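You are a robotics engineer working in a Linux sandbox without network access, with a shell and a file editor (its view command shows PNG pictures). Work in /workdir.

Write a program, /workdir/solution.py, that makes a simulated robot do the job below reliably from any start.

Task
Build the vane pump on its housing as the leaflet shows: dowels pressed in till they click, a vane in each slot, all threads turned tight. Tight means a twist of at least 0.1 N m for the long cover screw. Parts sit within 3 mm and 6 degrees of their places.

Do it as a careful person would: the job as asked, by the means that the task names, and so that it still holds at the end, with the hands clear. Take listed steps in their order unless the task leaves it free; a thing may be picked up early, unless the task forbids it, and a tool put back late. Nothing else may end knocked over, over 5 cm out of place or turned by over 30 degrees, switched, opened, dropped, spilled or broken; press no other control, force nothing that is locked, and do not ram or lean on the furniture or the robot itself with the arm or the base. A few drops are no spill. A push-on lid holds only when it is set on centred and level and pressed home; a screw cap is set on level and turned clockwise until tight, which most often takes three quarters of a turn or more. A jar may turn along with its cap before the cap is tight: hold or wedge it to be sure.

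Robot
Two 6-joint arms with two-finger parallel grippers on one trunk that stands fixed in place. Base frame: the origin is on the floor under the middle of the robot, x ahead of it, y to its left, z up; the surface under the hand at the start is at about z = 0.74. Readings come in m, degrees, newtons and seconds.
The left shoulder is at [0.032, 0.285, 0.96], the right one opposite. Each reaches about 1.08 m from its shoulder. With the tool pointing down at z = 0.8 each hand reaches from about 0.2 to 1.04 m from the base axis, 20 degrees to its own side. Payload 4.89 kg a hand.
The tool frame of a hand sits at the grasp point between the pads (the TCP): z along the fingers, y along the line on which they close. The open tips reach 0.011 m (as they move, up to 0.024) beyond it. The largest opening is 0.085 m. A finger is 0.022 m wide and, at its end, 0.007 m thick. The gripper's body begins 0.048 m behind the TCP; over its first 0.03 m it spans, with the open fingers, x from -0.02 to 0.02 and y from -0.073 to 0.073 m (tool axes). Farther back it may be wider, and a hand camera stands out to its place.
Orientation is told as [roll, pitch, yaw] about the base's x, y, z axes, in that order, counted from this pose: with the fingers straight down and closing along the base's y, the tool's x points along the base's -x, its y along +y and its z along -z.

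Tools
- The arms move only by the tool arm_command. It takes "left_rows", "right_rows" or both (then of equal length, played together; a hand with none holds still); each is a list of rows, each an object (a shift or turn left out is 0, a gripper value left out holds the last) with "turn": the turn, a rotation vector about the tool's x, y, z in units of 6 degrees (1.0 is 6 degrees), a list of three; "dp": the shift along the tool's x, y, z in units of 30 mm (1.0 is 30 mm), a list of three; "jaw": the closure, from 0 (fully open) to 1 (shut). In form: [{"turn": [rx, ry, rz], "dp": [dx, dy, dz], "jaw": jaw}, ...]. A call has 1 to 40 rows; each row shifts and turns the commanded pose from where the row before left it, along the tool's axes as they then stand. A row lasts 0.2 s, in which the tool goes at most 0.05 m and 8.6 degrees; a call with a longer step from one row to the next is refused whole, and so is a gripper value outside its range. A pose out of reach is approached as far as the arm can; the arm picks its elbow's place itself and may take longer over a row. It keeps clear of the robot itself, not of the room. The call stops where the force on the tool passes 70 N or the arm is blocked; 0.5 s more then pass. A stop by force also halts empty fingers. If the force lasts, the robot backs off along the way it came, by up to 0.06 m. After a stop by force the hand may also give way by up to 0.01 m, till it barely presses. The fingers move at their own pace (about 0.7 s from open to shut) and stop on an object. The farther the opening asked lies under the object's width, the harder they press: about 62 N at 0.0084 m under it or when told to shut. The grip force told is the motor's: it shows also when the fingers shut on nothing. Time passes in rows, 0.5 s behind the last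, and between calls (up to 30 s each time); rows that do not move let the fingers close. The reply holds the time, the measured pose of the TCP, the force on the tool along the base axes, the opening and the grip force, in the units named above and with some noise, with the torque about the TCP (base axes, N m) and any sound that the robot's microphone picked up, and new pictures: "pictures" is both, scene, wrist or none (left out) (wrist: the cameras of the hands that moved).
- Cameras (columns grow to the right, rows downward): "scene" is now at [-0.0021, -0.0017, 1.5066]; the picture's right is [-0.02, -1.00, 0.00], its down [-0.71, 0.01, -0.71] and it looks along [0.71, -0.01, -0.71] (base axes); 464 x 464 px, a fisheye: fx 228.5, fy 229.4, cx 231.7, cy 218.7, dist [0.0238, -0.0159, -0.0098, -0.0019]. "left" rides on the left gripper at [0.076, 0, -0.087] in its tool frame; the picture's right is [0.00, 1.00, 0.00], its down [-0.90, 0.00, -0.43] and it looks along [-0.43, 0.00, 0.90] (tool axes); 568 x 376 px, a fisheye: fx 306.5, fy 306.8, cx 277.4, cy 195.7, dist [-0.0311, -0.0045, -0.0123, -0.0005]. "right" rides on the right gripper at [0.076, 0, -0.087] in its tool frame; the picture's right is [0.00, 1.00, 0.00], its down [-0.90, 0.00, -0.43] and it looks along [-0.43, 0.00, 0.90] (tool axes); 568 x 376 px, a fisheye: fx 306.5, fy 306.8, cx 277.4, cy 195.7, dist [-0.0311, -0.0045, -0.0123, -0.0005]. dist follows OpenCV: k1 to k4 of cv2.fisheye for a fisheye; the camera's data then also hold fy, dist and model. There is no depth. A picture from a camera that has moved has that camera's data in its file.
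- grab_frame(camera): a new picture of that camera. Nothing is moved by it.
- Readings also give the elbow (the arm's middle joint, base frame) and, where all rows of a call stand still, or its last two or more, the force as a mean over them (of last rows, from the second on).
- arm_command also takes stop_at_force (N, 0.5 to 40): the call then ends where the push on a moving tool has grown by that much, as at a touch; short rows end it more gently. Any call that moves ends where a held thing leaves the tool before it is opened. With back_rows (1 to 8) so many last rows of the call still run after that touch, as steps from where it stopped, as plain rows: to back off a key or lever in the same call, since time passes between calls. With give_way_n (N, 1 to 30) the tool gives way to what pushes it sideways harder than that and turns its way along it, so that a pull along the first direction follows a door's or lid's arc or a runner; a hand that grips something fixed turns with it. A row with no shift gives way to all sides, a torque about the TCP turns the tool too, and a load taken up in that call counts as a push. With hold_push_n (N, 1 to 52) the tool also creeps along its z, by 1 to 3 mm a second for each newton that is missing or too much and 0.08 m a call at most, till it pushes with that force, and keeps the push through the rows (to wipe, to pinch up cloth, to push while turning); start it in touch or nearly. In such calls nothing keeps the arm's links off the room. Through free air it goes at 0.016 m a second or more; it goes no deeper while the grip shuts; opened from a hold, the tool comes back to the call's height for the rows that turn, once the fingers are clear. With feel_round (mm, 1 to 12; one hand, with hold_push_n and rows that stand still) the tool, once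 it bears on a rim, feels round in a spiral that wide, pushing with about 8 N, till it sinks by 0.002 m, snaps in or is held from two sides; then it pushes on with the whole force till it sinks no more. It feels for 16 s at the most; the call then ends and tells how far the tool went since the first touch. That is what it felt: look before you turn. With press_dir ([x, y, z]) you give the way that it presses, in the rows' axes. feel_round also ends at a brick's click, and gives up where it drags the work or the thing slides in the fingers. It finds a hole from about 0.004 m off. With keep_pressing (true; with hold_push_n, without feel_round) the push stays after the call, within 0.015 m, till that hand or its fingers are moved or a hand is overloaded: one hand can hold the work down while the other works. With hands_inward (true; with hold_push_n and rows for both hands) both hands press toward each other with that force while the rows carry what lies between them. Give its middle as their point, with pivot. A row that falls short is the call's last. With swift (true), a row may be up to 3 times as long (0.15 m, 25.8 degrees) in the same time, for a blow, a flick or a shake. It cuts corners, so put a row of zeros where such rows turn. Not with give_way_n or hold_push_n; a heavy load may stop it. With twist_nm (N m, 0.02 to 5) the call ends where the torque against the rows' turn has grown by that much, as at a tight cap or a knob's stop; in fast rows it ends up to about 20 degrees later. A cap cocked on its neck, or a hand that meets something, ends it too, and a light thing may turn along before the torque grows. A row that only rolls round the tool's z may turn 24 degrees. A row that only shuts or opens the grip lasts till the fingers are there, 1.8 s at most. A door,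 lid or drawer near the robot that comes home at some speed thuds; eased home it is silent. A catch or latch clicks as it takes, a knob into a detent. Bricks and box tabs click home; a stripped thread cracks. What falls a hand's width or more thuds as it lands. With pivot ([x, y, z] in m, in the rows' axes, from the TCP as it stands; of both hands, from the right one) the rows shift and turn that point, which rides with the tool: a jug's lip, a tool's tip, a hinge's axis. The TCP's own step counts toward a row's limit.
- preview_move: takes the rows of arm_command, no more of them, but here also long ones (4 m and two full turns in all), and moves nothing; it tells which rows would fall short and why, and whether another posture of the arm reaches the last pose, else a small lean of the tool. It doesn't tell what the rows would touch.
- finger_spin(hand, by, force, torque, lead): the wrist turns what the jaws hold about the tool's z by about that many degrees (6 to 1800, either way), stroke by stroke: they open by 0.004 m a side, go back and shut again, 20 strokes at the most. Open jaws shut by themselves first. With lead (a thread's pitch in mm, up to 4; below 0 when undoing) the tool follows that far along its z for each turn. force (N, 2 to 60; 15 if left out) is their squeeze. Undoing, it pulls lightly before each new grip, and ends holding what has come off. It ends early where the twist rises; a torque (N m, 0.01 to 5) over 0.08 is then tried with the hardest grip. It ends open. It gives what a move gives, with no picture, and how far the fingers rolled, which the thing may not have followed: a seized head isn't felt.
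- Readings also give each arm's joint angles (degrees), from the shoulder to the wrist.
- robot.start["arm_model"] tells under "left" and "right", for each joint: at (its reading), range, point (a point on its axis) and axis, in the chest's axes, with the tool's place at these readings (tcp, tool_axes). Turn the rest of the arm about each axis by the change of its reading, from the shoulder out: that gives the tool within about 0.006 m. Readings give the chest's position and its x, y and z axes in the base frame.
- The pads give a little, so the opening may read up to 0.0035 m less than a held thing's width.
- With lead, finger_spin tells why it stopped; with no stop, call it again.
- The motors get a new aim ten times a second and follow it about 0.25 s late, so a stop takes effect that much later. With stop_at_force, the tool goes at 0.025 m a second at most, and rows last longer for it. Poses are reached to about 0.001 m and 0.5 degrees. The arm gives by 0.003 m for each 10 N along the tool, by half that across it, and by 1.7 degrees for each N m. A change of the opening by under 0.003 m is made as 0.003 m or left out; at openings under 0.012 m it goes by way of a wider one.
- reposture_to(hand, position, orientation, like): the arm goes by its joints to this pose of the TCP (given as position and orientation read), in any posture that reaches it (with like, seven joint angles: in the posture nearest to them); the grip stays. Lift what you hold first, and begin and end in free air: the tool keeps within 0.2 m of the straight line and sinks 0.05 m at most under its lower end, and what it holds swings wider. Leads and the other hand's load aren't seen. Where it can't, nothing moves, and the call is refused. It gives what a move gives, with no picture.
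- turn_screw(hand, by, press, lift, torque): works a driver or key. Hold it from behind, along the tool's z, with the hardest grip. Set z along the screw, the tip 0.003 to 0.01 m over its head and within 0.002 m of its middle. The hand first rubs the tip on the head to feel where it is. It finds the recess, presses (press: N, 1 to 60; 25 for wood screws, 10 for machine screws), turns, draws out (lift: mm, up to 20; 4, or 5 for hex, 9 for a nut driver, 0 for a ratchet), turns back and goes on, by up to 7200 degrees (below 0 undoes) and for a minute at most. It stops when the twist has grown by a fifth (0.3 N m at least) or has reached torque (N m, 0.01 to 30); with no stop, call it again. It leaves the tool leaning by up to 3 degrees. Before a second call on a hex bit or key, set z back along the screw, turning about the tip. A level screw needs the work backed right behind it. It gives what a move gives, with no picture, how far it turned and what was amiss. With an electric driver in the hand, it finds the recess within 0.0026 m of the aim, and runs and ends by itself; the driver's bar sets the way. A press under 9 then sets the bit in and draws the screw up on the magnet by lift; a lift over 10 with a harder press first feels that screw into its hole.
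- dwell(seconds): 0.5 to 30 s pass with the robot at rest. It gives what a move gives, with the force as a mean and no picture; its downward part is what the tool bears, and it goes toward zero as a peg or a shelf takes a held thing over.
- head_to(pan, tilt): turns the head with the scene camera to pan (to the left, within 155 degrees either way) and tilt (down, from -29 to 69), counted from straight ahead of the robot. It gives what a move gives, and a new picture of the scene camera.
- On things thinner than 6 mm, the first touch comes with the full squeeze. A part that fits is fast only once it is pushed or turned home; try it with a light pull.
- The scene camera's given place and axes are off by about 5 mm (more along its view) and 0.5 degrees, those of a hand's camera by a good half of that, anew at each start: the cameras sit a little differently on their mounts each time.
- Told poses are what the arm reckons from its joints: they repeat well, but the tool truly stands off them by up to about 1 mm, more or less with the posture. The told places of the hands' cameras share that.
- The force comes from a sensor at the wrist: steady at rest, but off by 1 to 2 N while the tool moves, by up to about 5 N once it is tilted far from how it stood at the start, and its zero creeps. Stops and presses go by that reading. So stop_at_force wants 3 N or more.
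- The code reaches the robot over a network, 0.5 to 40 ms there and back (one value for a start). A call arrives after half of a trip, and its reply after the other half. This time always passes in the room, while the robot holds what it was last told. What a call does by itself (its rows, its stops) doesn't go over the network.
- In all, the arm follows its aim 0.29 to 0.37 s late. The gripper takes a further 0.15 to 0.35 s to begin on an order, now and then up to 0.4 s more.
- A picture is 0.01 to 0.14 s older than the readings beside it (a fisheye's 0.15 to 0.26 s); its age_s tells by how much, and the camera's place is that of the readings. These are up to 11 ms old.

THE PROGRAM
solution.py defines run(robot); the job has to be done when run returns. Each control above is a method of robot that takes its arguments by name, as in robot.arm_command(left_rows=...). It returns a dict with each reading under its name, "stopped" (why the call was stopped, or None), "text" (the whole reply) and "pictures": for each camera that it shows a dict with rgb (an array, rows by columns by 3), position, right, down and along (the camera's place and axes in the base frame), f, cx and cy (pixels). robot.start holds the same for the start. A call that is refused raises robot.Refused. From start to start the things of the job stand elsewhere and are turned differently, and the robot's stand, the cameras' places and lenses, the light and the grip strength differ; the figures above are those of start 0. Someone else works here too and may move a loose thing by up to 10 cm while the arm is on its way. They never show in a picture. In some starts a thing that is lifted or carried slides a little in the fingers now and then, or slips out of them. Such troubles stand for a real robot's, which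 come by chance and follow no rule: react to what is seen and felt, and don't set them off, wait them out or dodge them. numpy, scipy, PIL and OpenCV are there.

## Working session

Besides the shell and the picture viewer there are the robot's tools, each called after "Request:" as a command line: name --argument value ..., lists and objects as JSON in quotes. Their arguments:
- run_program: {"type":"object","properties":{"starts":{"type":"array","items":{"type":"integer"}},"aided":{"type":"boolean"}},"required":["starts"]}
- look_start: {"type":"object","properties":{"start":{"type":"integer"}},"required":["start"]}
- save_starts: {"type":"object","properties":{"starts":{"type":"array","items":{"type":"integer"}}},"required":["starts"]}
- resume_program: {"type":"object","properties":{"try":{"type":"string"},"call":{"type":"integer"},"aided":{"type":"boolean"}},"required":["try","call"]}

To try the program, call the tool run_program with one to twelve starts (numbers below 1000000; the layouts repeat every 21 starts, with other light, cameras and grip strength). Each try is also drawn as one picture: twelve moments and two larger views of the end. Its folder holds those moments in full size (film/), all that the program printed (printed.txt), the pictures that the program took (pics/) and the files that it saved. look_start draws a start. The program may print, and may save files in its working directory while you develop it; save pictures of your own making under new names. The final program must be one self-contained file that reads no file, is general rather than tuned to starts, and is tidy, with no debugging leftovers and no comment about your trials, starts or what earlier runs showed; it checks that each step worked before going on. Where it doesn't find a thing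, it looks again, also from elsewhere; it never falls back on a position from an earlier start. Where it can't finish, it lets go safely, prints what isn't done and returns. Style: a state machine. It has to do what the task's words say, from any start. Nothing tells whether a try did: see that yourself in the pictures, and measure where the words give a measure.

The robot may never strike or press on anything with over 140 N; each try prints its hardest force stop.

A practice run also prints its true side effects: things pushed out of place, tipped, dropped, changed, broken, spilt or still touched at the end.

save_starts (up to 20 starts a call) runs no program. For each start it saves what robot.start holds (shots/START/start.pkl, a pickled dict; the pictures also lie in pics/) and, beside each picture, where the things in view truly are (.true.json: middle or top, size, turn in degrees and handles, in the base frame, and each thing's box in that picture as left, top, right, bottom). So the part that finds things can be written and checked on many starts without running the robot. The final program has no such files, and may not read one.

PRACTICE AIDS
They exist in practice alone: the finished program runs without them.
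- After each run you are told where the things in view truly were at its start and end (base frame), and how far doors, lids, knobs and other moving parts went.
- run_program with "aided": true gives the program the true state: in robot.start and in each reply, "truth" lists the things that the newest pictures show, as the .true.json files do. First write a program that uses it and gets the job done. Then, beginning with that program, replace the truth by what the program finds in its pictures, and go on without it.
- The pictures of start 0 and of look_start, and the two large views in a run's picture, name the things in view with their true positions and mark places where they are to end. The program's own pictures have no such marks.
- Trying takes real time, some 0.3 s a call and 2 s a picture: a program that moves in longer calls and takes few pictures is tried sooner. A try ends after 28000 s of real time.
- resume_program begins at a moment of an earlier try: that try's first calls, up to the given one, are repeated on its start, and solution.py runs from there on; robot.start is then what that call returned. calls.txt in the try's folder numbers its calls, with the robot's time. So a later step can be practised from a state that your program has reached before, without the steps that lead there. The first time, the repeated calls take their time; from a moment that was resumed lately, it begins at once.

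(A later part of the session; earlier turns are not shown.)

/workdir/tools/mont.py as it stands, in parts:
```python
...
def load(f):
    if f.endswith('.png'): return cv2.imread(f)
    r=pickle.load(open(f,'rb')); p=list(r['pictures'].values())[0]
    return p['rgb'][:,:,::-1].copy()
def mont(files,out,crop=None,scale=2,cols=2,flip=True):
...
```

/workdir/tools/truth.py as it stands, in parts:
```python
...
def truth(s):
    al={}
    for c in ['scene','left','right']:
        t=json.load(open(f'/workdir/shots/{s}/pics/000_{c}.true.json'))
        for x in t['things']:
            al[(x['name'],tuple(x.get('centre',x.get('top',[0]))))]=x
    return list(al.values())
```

```bash
cd /workdir; cat tools/cam.py tools/edge.py tools/kin.py tools/mont.py tools/truth.py; cat solution.py | tail -40
```

```text
import numpy as np, cv2, pickle, json
class Cam:
    def __init__(s,p):
        s.rgb=p['rgb']; s.p=np.array(p['position'],float)
        M=np.array([p['right'],p['down'],p['along']],float).T
        u,_,vt=np.linalg.svd(M); s.R=u@vt
        s.f=np.array([p['f'],p['fy']]); s.c=np.array([p['cx'],p['cy']]); s.k=np.array(p['dist'])
    def proj(s,P):
        q=(np.asarray(P)-s.p)@s.R
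        r=np.hypot(q[...,0],q[...,1])+1e-12; t=np.arctan2(r,q[...,2]); t2=t*t
        td=t*(1+t2*(s.k[0]+t2*(s.k[1]+t2*(s.k[2]+t2*s.k[3]))))
        return q[...,:2]*(td/r)[...,None]*s.f+s.c
    def ray(s,uv):
        d=(np.asarray(uv,float)-s.c)/s.f; td=np.hypot(d[...,0],d[...,1])+1e-12; t=td.copy()
        for _ in range(8):
            t2=t*t; t=td/(1+t2*(s.k[0]+t2*(s.k[1]+t2*(s.k[2]+t2*s.k[3]))))
        return np.concatenate([d*(np.sin(t)/td)[...,None],np.cos(t)[...,None]],-1)@s.R.T
    def onz(s,uv,z):
        r=s.ray(uv); return s.p+r*((z-s.p[2])/r[...,2])[...,None]
    def ortho(s,c,z,w,h,res,yaw=0):
        u,v=np.meshgrid((np.arange(int(w/res))-int(w/res)/2+.5)*res,-(np.arange(int(h/res))-int(h/res)/2+.5)*res)
        a=np.radians(yaw)
        P=np.stack([c[0]+u*np.cos(a)-v*np.sin(a),c[1]+u*np.sin(a)+v*np.cos(a),np.full_like(u,z)],-1)
        m=s.proj(P).astype(np.float32)
        return cv2.remap(s.rgb,m[...,0],m[...,1],cv2.INTER_CUBIC)
def loadcam(f):
    if f.endswith('.png'):
        p=json.load(open(f[:-4]+'.json')); p['rgb']=cv2.imread(f)[:,:,::-1].copy(); return Cam(p)
    r=pickle.load(open(f,'rb')); return Cam(list(r['pictures'].values())[0])
def grid(im,res,step=0.01):
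    im=im[:,:,::-1].copy(); h,w=im.shape[:2]; n=step/res
    ov=im.copy()
    for i in range(-20,21):
        x=int(w/2+i*n); y=int(h/2+i*n)
        cv2.line(ov,(x,0),(x,h),(0,255,0) if i else (0,0,255),1); cv2.line(ov,(0,y),(w,y),(0,255,0) if i else (0,0,255),1)
    return cv2.addWeighted(ov,0.4,im,0.6,0)
import numpy as np, cv2, pickle, copy
from scipy.spatial.transform import Rotation as Rot
from scipy.optimize import least_squares
from cam import *
def arc(cx,cy,z,r,a0=0,a1=360,n=24,ry=None,sgn=1):
    a=np.radians(a0+(a1-a0)*(np.arange(n)+.5)/n); ry=r if ry is None else ry
    P=np.stack([cx+r*np.cos(a),cy+ry*np.sin(a),np.full(n,z*1.0)],1)
    T=sgn*np.stack([-r*np.sin(a),ry*np.cos(a),0*a],1); T/=np.linalg.norm(T,axis=1)[:,None]
    return np.hstack([P,T])
def line(a,b,n):
    a,b=np.array(a,float),np.array(b,float); t=(np.arange(n)+.5)/n
    return np.hstack([a+t[:,None]*(b-a),np.tile((b-a)/np.linalg.norm(b-a),(n,1))])
def rrect(L,W,r,z,nl=30,nw=16,nc=8):
    a,b=L/2,W/2
    return np.vstack([line((a,-b+r,z),(a,b-r,z),nw),arc(a-r,b-r,z,r,0,90,nc),line((a-r,b,z),(r-a,b,z),nl),arc(r-a,b-r,z,r,90,180,nc),
      line((-a,b-r,z),(-a,r-b,z),nw),arc(r-a,r-b,z,r,180,270,nc),line((r-a,-b,z),(a-r,-b,z),nl),arc(a-r,r-b,z,r,270,360,nc)])
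def kid(r0,r1,z,half=20):
    return np.vstack([np.vstack([arc(0,0,z,r0,a-half,a+half,10),arc(0,0,z,r1,a-half,a+half,12,sgn=-1)]) for a in (45,135,225,315)])
def place(E,x,y,z,yaw,rx=0,ry=0):
    R=Rot.from_euler('xyz',[rx,ry,yaw],degrees=True).as_matrix()
    return E[:,:3]@R.T+[x,y,z],E[:,3:6]@R.T
def measure(c,P,T,reach):
    uv=c.proj(P); t=c.proj(P+1e-1*T)-uv; t/=np.linalg.norm(t,axis=1)[:,None]; n=np.stack([-t[:,1],t[:,0]],1)
    s=np.arange(-reach-1,reach+1.01,0.25)
    img=c.rgb.astype(np.float32)
    prof=0
    for o in (-0.7,0,0.7):
        q=(uv[:,None]+s[None,:,None]*n[:,None]+o*t[:,None]).astype(np.float32)
        prof=prof+cv2.remap(img,q[...,0],q[...,1],cv2.INTER_CUBIC)/3
    d=(prof[:,6:]-prof[:,:-6]); g=np.linalg.norm(d,axis=2); s=s[3:-3]
    i=np.argmax(g[:,1:-1]*(1-0.3*(s[1:-1]/reach)**2),1)+1; k=np.arange(len(i))
    a,b,cc=g[k,i-1],g[k,i],g[k,i+1]
    ok=(b>=a*0.98)&(b>=cc*0.98)&(b>20)&(i>1)&(i<len(s)-2)
    off=s[i]+0.25*np.clip(0.5*(a-cc)/np.minimum(a-2*b+cc,-1e-6),-1,1)
    return uv+off[:,None]*n,n,ok,np.sign(d[k,i].sum(1)),b
def shifted(c,d):
    c2=copy.copy(c); c2.p=c.p+c.R@np.array(d[:3]); c2.R=c.R@Rot.from_rotvec(np.radians(d[3:6])).as_matrix(); return c2
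def mm(c): 
    c=copy.copy(c); c.p=c.p*1000; return c
def draw(c,P,uv=None,ok=None,S=3):
    im=cv2.resize(c.rgb[:,:,::-1],None,fx=S,fy=S,interpolation=cv2.INTER_CUBIC)
    q=c.proj(P)
    for p in q: cv2.circle(im,tuple(np.round(((p+.5)*S-.5)*16).astype(int)),14,(0,0,255),-1,cv2.LINE_AA,4)
    if uv is not None:
        for p in uv[ok]: cv2.circle(im,tuple(np.round(((p+.5)*S-.5)*16).astype(int)),10,(0,255,0),-1,cv2.LINE_AA,4)
    return im
import numpy as np
from scipy.spatial.transform import Rotation as Rot
R0=np.diag([-1.,1.,-1.])
def ori2R(o): return Rot.from_euler('xyz',o,degrees=True).as_matrix()@R0
def down(yaw=0,pitch=0,roll=0): return Rot.from_euler('z',yaw,degrees=True).as_matrix()@Rot.from_euler('y',pitch,degrees=True).as_matrix()@Rot.from_euler('x',roll,degrees=True).as_matrix()@R0
def stretch(h,p,R):
    s=1 if h=='left' else -1
    W=np.asarray(p)-0.242*R[:,2]-np.array([0.06,0.42*s,0.96])
    r=np.hypot(W[0],W[1]); a=np.arctan2(W[1],W[0])+s*np.arcsin(0.134/r)
    fw=np.array([np.cos(a),np.sin(a),0]); a4=np.array([-np.sin(a),np.cos(a),0])
    a5=np.cross(R[:,2],a4); a5/=np.linalg.norm(a5)
    w=W-0.1*a5
    return np.hypot(w@fw,w[2]), np.degrees(a)
import sys,pickle,cv2,numpy as np
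def load(f):
    if f.endswith('.png'): return cv2.imread(f)
    r=pickle.load(open(f,'rb')); p=list(r['pictures'].values())[0]
    return p['rgb'][:,:,::-1].copy()
def mont(files,out,crop=None,scale=2,cols=2,flip=True):
    ims=[]
    for f in files:
        im=load(f)
        if crop: im=im[crop[1]:crop[3],crop[0]:crop[2]]
        if flip: im=im[::-1,::-1]
        im=cv2.resize(im,None,fx=scale,fy=scale,interpolation=cv2.INTER_CUBIC)
        cv2.putText(im,f.split('/')[-1],(5,15),0,0.5,(0,255,255),1); ims.append(im)
    while len(ims)%cols: ims.append(ims[0]*0)
    cv2.imwrite(out,np.vstack([np.hstack(ims[i:i+cols]) for i in range(0,len(ims),cols)]))
import json,pickle
def truth(s):
    al={}
    for c in ['scene','left','right']:
        t=json.load(open(f'/workdir/shots/{s}/pics/000_{c}.true.json'))
        for x in t['things']:
            al[(x['name'],tuple(x.get('centre',x.get('top',[0]))))]=x
    return list(al.values())
        return np.array(s.last[h+'_position']),ori2R(s.last[h+'_orientation'])
    def rows(s,p0,R_0,p1,R_1,step=0.045,ang=8.,jaw=None):
        rv=Rot.from_matrix(R_0.T@R_1).as_rotvec()
        n=max(1,int(np.ceil(max(np.linalg.norm(p1-p0)/step,np.degrees(np.linalg.norm(rv))/ang))))
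        out=[];R=R_0
        for i in range(n):
            r={'turn':list(np.degrees(rv)/n/6),'dp':list(R.T@(p1-p0)/n/0.03)}
            if jaw is not None:r['jaw']=jaw
            out.append(r);R=R@Rot.from_rotvec(rv/n).as_matrix()
        return out
    def cmd(s,h,rows,**k):
        s.last=s.r.arm_command(**{h+'_rows':rows},**k); return s.last
    def go(s,h,p,R=None,step=0.045,ang=8.,jaw=None,still=2,**k):
        p0,R_0=s.aim[h]; R=R_0 if R is None else R; p=np.array(p,float)
        rows=s.rows(p0,R_0,p,R,step,ang,jaw)+[{}]*(0 if k else still)
        s.aim[h]=(p,R)
        while rows:
            s.cmd(h,rows[:40],**k); rows=rows[40:]
            if s.last['stopped']: print('STOP',s.last['stopped'][:90]); s.aim[h]=s.pose(h); break
        return s.last
    def shot(s,h,name=None):
        r=s.r.grab_frame(camera=h)
        pic=r['pictures'][h]
        if name: pickle.dump(r,open(name+'.pkl','wb'))
        return pic
    def pr(s,h,t):
        L=s.last; print(t,L['time'],L[h+'_position'],L[h+'_orientation'],'F',L[h+'_contact_force'],L[h+'_wrist_torque'],L[h+'_opening'],L[h+'_gripper_force'],'err',np.round((s.pose(h)[0]-s.aim[h][0])*1000,2),[l for l in L['text'].split('\n') if 'sound' in l or 'click' in l])
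CAM_P=np.array([0.076,0,-0.087]); CAM_A=np.array([-0.427,0,0.9043])
def look_pose(target,dist,R):
    return np.array(target)-dist*(R@CAM_A)-R@CAM_P
def run(robot):
    b=Bot(robot)
    b.go('right',[0.55,-0.45,1.08],down())
    k=0
    for h,ys in (('left',(0.36,0.10)),('right',(-0.36,-0.12))):
        for y,pitches in zip(ys,((18,-12),(-12,18))):
            for pitch in pitches:
                R=down(0,pitch); cam=np.array([0.74 if pitch>0 else 0.76,y,1.13])
                b.go(h,cam-R@CAM_P,R); b.shot(h,'sv%d'%k); k+=1
        b.go(h,[0.55,0.45 if h=='left' else -0.45,1.08],down())
```

View /workdir/start0/pics/000_scene.png

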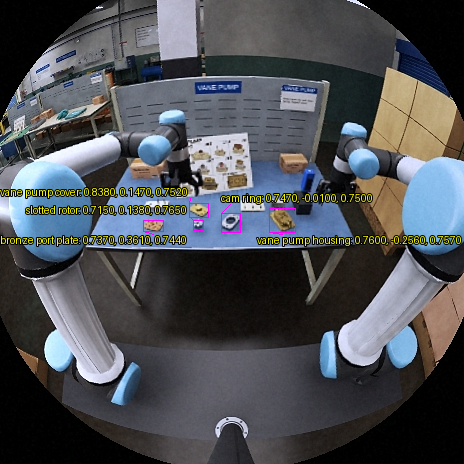

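```bash
cd /workdir/tools; python -c "
from mont import *
mont(['../runs/008_start5/sv%d.pkl'%i for i in range(8)],'../view/a.png',scale=1,cols=2)
import pickle
r=pickle.load(open('../runs/008_start5/sv1.pkl','rb'))
print(r.keys()); print(r['truth'] if isinstance(r['truth'],list) else r['truth'].keys())
" | cut -c1-2500
```

```text
dict_keys(['stopped', 'text', 'taken', 'truth', 'pictures'])
[{'name': 'vane pump housing', 'centre': [0.985, 0.011, 0.757], 'size': [0.13, 0.08, 0.034], 'yaw': -97.0, 'tilt': 0, 'foot_top_z': [0.74, 0.774]}, {'name': 'lip seal', 'centre': [1.085, 0.277, 0.744], 'size': [0.024, 0.024, 0.008], 'yaw': -157.0, 'tilt': 0, 'foot_top_z': [0.74, 0.748]}, {'name': 'bronze port plate', 'centre': [0.805, 0.267, 0.744], 'size': [0.092, 0.058, 0.008], 'yaw': -17.0, 'tilt': 0, 'foot_top_z': [0.74, 0.748]}, {'name': 'cam ring', 'centre': [0.852, 0.024, 0.75], 'size': [0.092, 0.058, 0.02], 'yaw': -77.0, 'tilt': 0, 'foot_top_z': [0.74, 0.76]}, {'name': 'slotted rotor', 'centre': [0.755, 0.006, 0.765], 'size': [0.041, 0.042, 0.051], 'yaw': 175.0, 'tilt': 0, 'foot_top_z': [0.74, 0.791]}, {'name': 'carbon vane', 'centre': [0.89, -0.18, 0.754], 'size': [0.012, 0.005, 0.02], 'yaw': 0.0, 'tilt': 0, 'foot_top_z': [0.744, 0.764]}, {'name': 'carbon vane', 'centre': [0.89, -0.22, 0.754], 'size': [0.012, 0.005, 0.02], 'yaw': 0.0, 'tilt': 0, 'foot_top_z': [0.744, 0.764]}, {'name': 'carbon vane', 'centre': [0.89, -0.26, 0.754], 'size': [0.012, 0.005, 0.02], 'yaw': 0.0, 'tilt': 0, 'foot_top_z': [0.744, 0.764]}, {'name': 'carbon vane', 'centre': [0.93, -0.18, 0.754], 'size': [0.012, 0.005, 0.02], 'yaw': 0.0, 'tilt': 0, 'foot_top_z': [0.744, 0.764]}, {'name': 'carbon vane', 'centre': [0.93, -0.22, 0.754], 'size': [0.012, 0.005, 0.02], 'yaw': 0.0, 'tilt': 0, 'foot_top_z': [0.744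, 0.764]}, {'name': 'carbon vane', 'centre': [0.93, -0.26, 0.754], 'size': [0.012, 0.005, 0.02], 'yaw': 0.0, 'tilt': 0, 'foot_top_z': [0.744, 0.764]}, {'name': 'vane pump cover', 'centre': [0.772, -0.16, 0.752], 'size': [0.092, 0.058, 0.024], 'yaw': 87.0, 'tilt': 0, 'foot_top_z': [0.74, 0.764]}, {'name': 'stepped dowel', 'centre': [0.92, 0.258, 0.776], 'size': [0.008, 0.008, 0.046], 'yaw': -90.0, 'tilt': 0, 'foot_top_z': [0.753, 0.799]}, {'name': 'stepped dowel', 'centre': [0.92, 0.224, 0.776], 'size': [0.008, 0.008, 0.046], 'yaw': -90.0, 'tilt': 0, 'foot_top_z': [0.753, 0.799]}, {'name': 'long cover screw', 'centre': [0.92, -0.33, 0.768], 'size': [0.011, 0.011, 0.049], 'yaw': -90.0, 'tilt': 0, 'foot_top_z': [0.744, 0.793]}, {'name': 'long cover screw', 'centre': [0.92, -0.37, 0.768], 'size': [0.011, 0.011, 0.049], 'yaw': -90.0, 'tilt': 0, 'foot_top_z': [0.744, 0.793]}]
```

View /workdir/view/a.png

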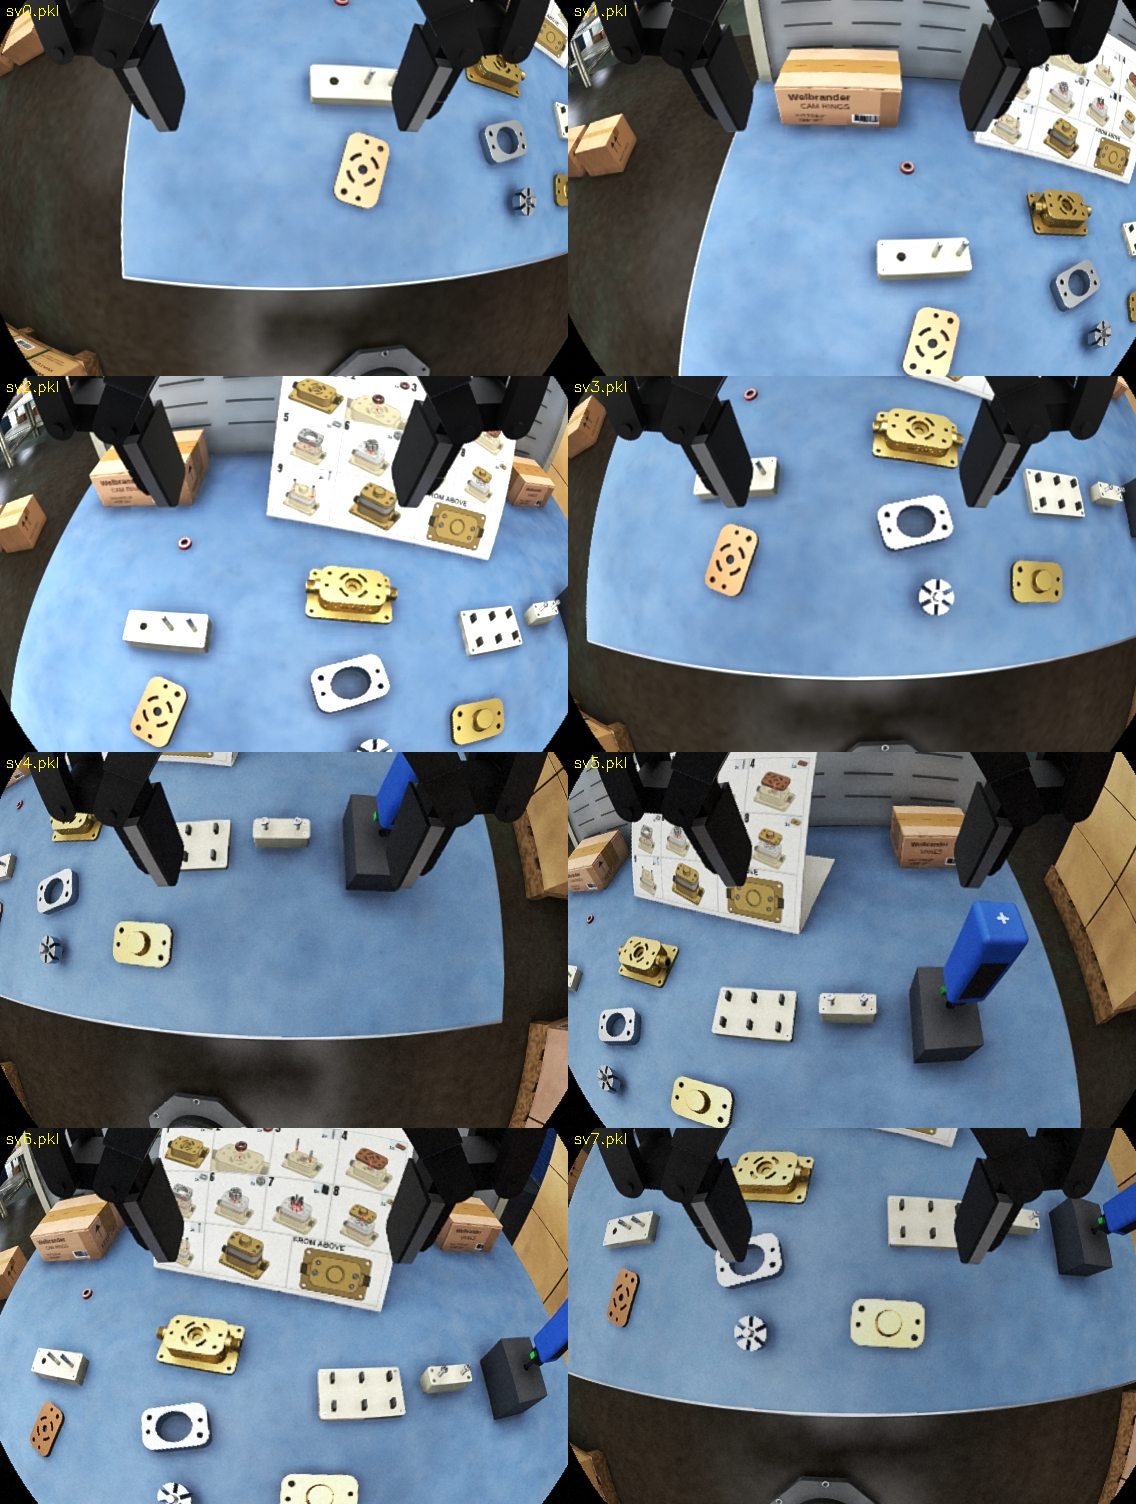

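```bash
cd /workdir; python -c "
import cv2,glob
for f in sorted(glob.glob('view/l0*.png')): print(f,cv2.imread(f).shape)
"; ls runs/002_start1 runs/003_start0 runs/003_start0/pics | head -60; cat runs/006_start0/printed.txt | tail -15
```

```text
view/l002.png (902, 1363, 3)
view/l004.png (902, 1363, 3)
view/l006.png (902, 1363, 3)
view/l009.png (902, 1363, 3)
view/l011.png (902, 1363, 3)
runs/002_start1:
pics

runs/003_start0:
calls.txt
film
film.png
pics
printed.txt
solution.py

runs/003_start0/pics:
000_left.json
000_left.png
000_right.json
000_right.png
000_scene.json
000_scene.png
002_left.json
002_left.png
004_left.json
004_left.png
006_left.json
006_left.png
009_left.json
009_left.png
011_left.json
011_left.png
012_scene.json
012_scene.png
housing 158.9 [0.7512, -0.2631, 0.8222] [0.0, -0.1, -140.0] F [-0.1, -0.1, 1.0] [0.04, -0.03, -0.01] 0.0852 0.2 err [ 0.35  0.58 -0.45] []
housing 163.5 [0.7549, -0.2558, 0.8237] [-0.1, -19.8, -0.1] F [-0.2, -0.4, 0.9] [0.08, 0.04, -0.01] 0.0852 0.1 err [ 0.31  0.2  -0.1 ] []
screw 166.8 [0.8838, -0.2343, 0.8327] [0.1, 0.3, -0.2] F [0.2, -0.4, 0.3] [0.08, 0.02, 0.0] 0.0852 0.1 err [-0.52  0.7  -0.92] []
screw 168.6 [0.8828, -0.242, 0.8325] [0.0, 0.2, -29.7] F [-0.2, 0.2, 0.2] [-0.01, -0.02, -0.01] 0.0852 0.0 err [ 0.4   0.16 -1.12] []
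screw 170.9 [0.8605, -0.2354, 0.8344] [0.0, -29.9, -0.1] F [0.2, -0.4, 0.1] [0.07, 0.05, -0.03] 0.0852 0.2 err [-0.09 -0.4  -0.54] []
screw 172.5 [0.8458, -0.2345, 0.8286] [-0.2, -49.8, 0.1] F [-0.5, -1.7, 1.3] [0.16, 0.12, 0.11] 0.0852 0.1 err [ 0.01  0.5  -0.41] []
vane 177.1 [0.8716, -0.1196, 0.8121] [0.2, 0.0, -0.2] F [0.3, 0.2, 0.6] [-0.02, 0.02, -0.01] 0.0852 0.1 err [-0.35  0.4  -0.55] []
vane 179.7 [0.8661, -0.1093, 0.8119] [0.3, 0.0, 59.9] F [0.7, -0.2, 0.7] [0.04, 0.1, -0.01] 0.0852 0.1 err [ 0.12  0.35 -0.75] []
vane 183.7 [0.8662, -0.1298, 0.812] [0.1, 0.1, -60.2] F [0.0, -0.5, -0.2] [0.08, 0.0, 0.0] 0.0852 0.1 err [ 0.22  0.55 -0.65] []
vane 186.6 [0.8462, -0.1198, 0.8115] [0.0, -30.0, 0.0] F [0.3, -0.6, 1.1] [0.09, 0.12, 0.0] 0.0852 0.0 err [ 0.17  0.2  -0.6 ] []
driver 198.5 [0.8503, -0.3696, 1.039] [0.0, 0.0, 0.1] F [-0.4, 0.4, 0.3] [-0.04, -0.07, 0.0] 0.0852 0.1 err [ 0.21  0.4  -0.76] []
driver 201.1 [0.8504, -0.3696, 1.0389] [0.1, 0.0, 60.0] F [0.5, 0.3, 0.4] [-0.03, 0.06, 0.0] 0.0852 0.1 err [ 0.36  0.32 -0.86] []
driver 205.2 [0.8505, -0.3698, 1.0389] [-0.2, -0.1, -59.9] F [-0.5, -0.6, 0.5] [0.11, -0.08, 0.0] 0.0852 0.1 err [ 0.46  0.28 -0.86] []
driver 207.8 [0.8258, -0.3692, 1.035] [-0.1, -19.8, 0.0] F [0.2, -0.3, 0.7] [0.06, 0.07, -0.01] 0.0852 0.0 err [ 0.95  0.8  -0.35] []
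back 219.9 [0.8706, 0.3584, 0.8086] [0.0, 0.4, -0.2] F [0.5, -0.2, -1.0] [0.01, 0.08, 0.0] 0.008 61.9 err [ 0.6  0.4 -0.4] []
```

View /workdir/view/l004.png

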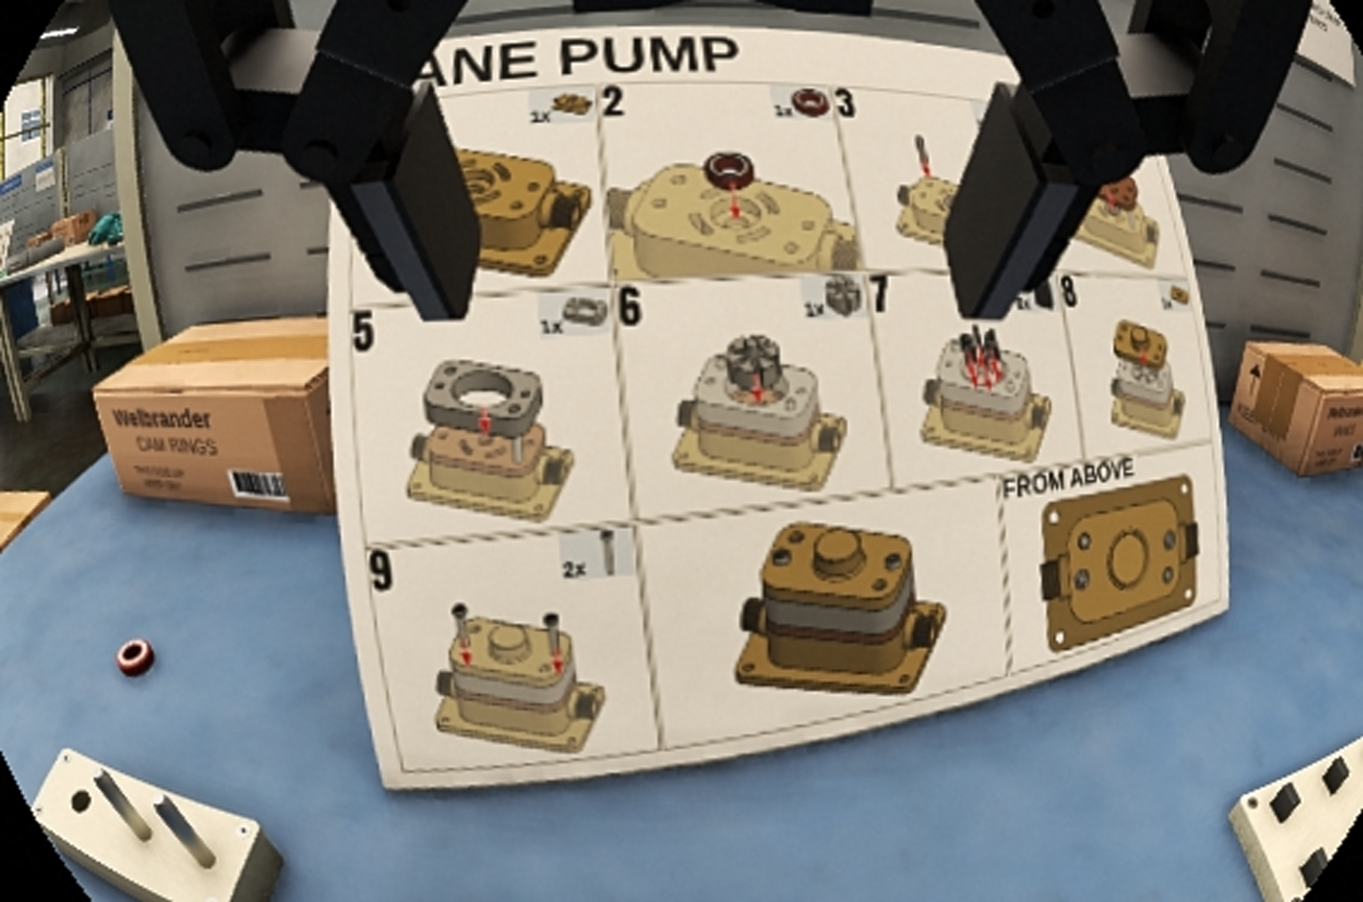

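View /workdir/view/l009.png

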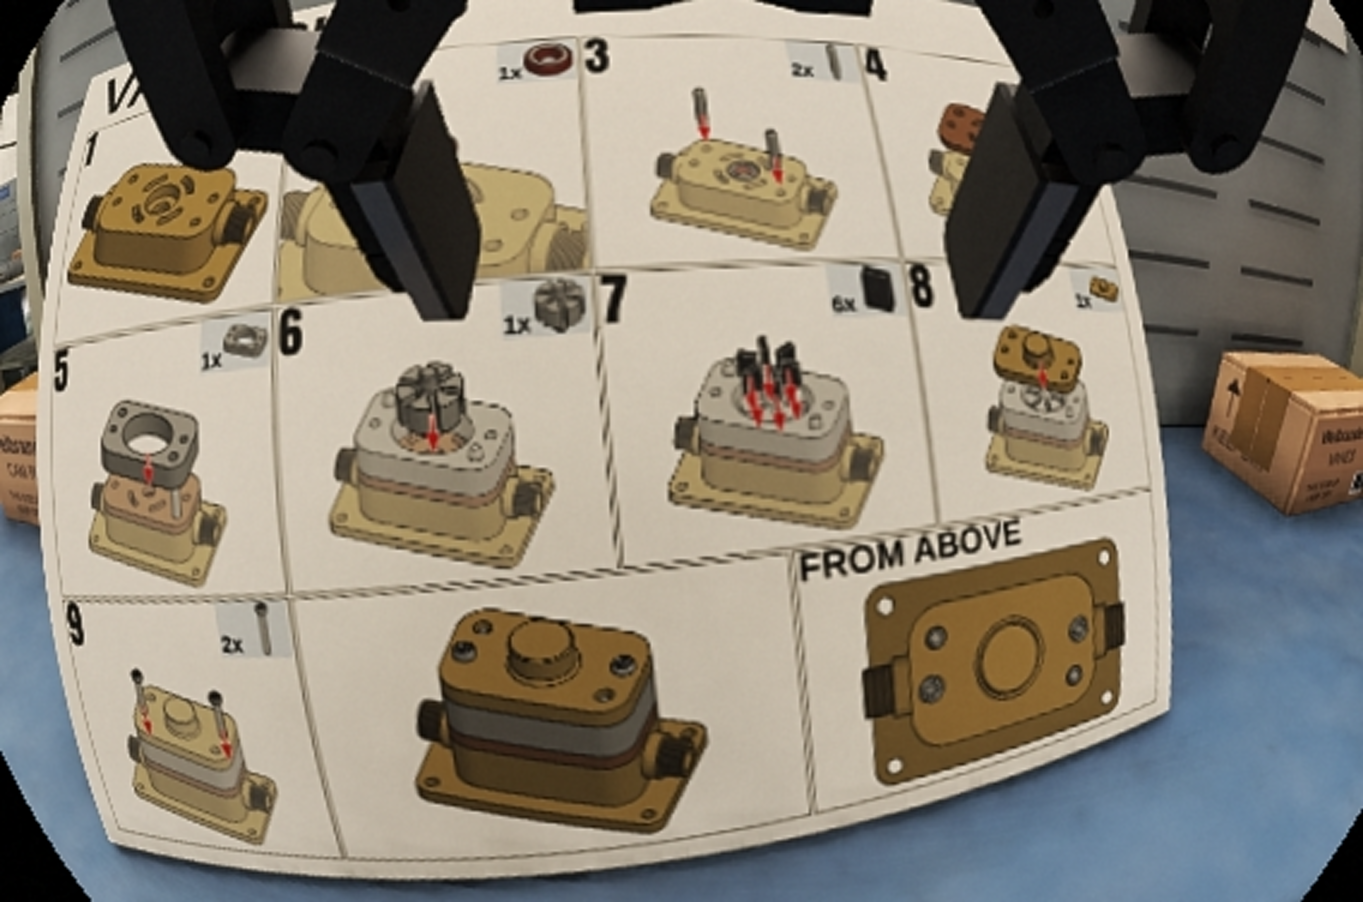

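```bash
cd /workdir; python -c "
import pickle,numpy as np
s=pickle.load(open('shots/0/start.pkl','rb'))
for h in ('left','right'):
    m=s['arm_model'][h]
    print(h,{k:v for k,v in m.items() if k!='joints'} if isinstance(m,dict) else '')
    for j in m.get('joints',[]): print('  ',j)
print([k for k in s])
print({k:v for k,v in s['pictures']['left'].items() if k!='rgb'})
"
cd tools; python -c "
from truth import *
import numpy as np
for s in range(20):
    o=[]
    for t in truth(s):
        if t['name'] in('carbon vane','stepped dowel','long cover screw') or 'centre' not in t: continue
        x,y,_=np.array(t['centre'])*1000
        d=np.hypot(x-60,420-abs(y))
        if d>900:
            az=np.degrees(np.arctan2(y-420*np.sign(y),x-60))+np.sign(y)*8
            o.append('%s(%d,%d) d%d rel%d'%(t['name'].split()[-1],x,y,d,(t['yaw']-az+90)%180-90))
    print(s,'; '.join(sorted(set(o))))
"
```

```text
left {'at': [11.86, 21.02, 0.0, 85.7, 106.72, 89.98, 11.85], 'range': [[-170.0, 170.0], [-95.0, 112.0], [0.0, 0.0], [2.0, 164.0], [-66.0, 273.0], [-170.0, 170.0], [-175.0, 175.0]], 'point': [[0.06, 0.42, 0.0], [0.0317, 0.2849, 0.0], [0.0317, 0.2849, 0.0], [0.2077, 0.3818, 0.3967], [0.5752, 0.3047, 0.284], [0.5491, 0.1804, 0.284], [0.6469, 0.1598, 0.184]], 'axis': [[0.0, 0.0, -1.0], [0.2054, 0.9787, 0.0], [0.0, 0.0, 0.0], [0.2054, 0.9787, 0.0], [-0.2054, -0.9787, 0.0], [0.9787, -0.2054, 0.0001], [0.0, 0.0004, 1.0]], 'slides': [False, False, False, False, False, False, False], 'tcp': [0.647, 0.1598, 0.042], 'tool_axes': [[-1.0, 0.0001, 0.0], [0.0001, 1.0, -0.0004], [0.0, -0.0004, -1.0]]}
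right {'at': [-10.06, 7.75, 0.0, 103.63, 111.28, 90.06, -10.17], 'range': [[-170.0, 170.0], [-95.0, 112.0], [0.0, 0.0], [2.0, 164.0], [-66.0, 273.0], [-170.0, 170.0], [-175.0, 175.0]], 'point': [[0.06, -0.42, 0.0], [0.0841, -0.2841, 0.0], [0.0841, -0.2841, 0.0], [0.1176, -0.4231, 0.4211], [0.4771, -0.4869, 0.2783], [0.4993, -0.3618, 0.2783], [0.5975, -0.3794, 0.1781]], 'axis': [[0.0, 0.0, 1.0], [0.1747, 0.9846, 0.0], [0.0, 0.0, 0.0], [0.1747, 0.9846, 0.0], [-0.1747, -0.9846, 0.0], [-0.9846, 0.1747, 0.0016], [-0.0017, -0.0007, -1.0]], 'slides': [False, False, False, False, False, False, False], 'tcp': [0.5973, -0.3795, 0.0361], 'tool_axes': [[-1.0, -0.002, 0.0017], [-0.002, 1.0, -0.0007], [-0.0017, -0.0007, -1.0]]}
['stopped', 'text', 'time', 'left_position', 'left_orientation', 'left_contact_force', 'left_wrist_torque', 'left_opening', 'left_gripper_force', 'left_joint angles', 'left_elbow', 'right_position', 'right_orientation', 'right_contact_force', 'right_wrist_torque', 'right_opening', 'right_gripper_force', 'right_joint angles', 'right_elbow', 'chest position', 'chest axes', 'head pan, tilt', 'pictures', 'arm_model']
{'position': array([0.5703, 0.1595, 1.0884]), 'right': array([ 4.e-04,  1.e+00, -1.e-03]), 'down': array([9.043e-01, 1.000e-04, 4.270e-01]), 'along': array([ 0.427 , -0.0011, -0.9043]), 'f': 306.5, 'cx': 277.4, 'cy': 195.7, 'fy': 306.8, 'dist': array([-0.0311, -0.0045, -0.0123, -0.0005]), 'model': 'fisheye', 'age_s': 0.246}
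0 seal(979,449) d919 rel-26
1 ring(931,50) d946 rel-69; seal(947,214) d910 rel-50
2 
3 plate(942,229) d902 rel-80; seal(947,83) d948 rel-43
4 ring(923,87) d925 rel-16
5 housing(985,11) d1011 rel-81; seal(1085,277) d1034 rel22
6 
7 housing(905,-55) d920 rel-72; rotor(960,145) d941 rel47; seal(910,71) d918 rel-52
8 cover(947,-184) d917 rel56; ring(921,-40) d941 rel42
9 plate(917,7) d951 rel67; rotor(1014,345) d956 rel-22
10 plate(936,2) d970 rel49; ring(941,126) d928 rel-89
11 plate(1008,376) d950 rel-56
12 ring(929,124) d918 rel89; rotor(1006,27) d1025 rel-77; seal(998,-31) d1015 rel-80
13 seal(971,268) d923 rel50
14 seal(969,159) d945 rel-41
15 cover(991,-338) d934 rel-63; housing(921,-104) d917 rel5; rotor(926,30) d949 rel-79
16 ring(903,59) d917 rel-74; rotor(1016,205) d979 rel-13
17 plate(918,142) d901 rel78; seal(892,9) d927 rel-66
18 ring(950,273) d902 rel-76; rotor(1042,445) d982 rel43
19 ring(925,-91) d925 rel5; seal(873,21) d905 rel-61
```

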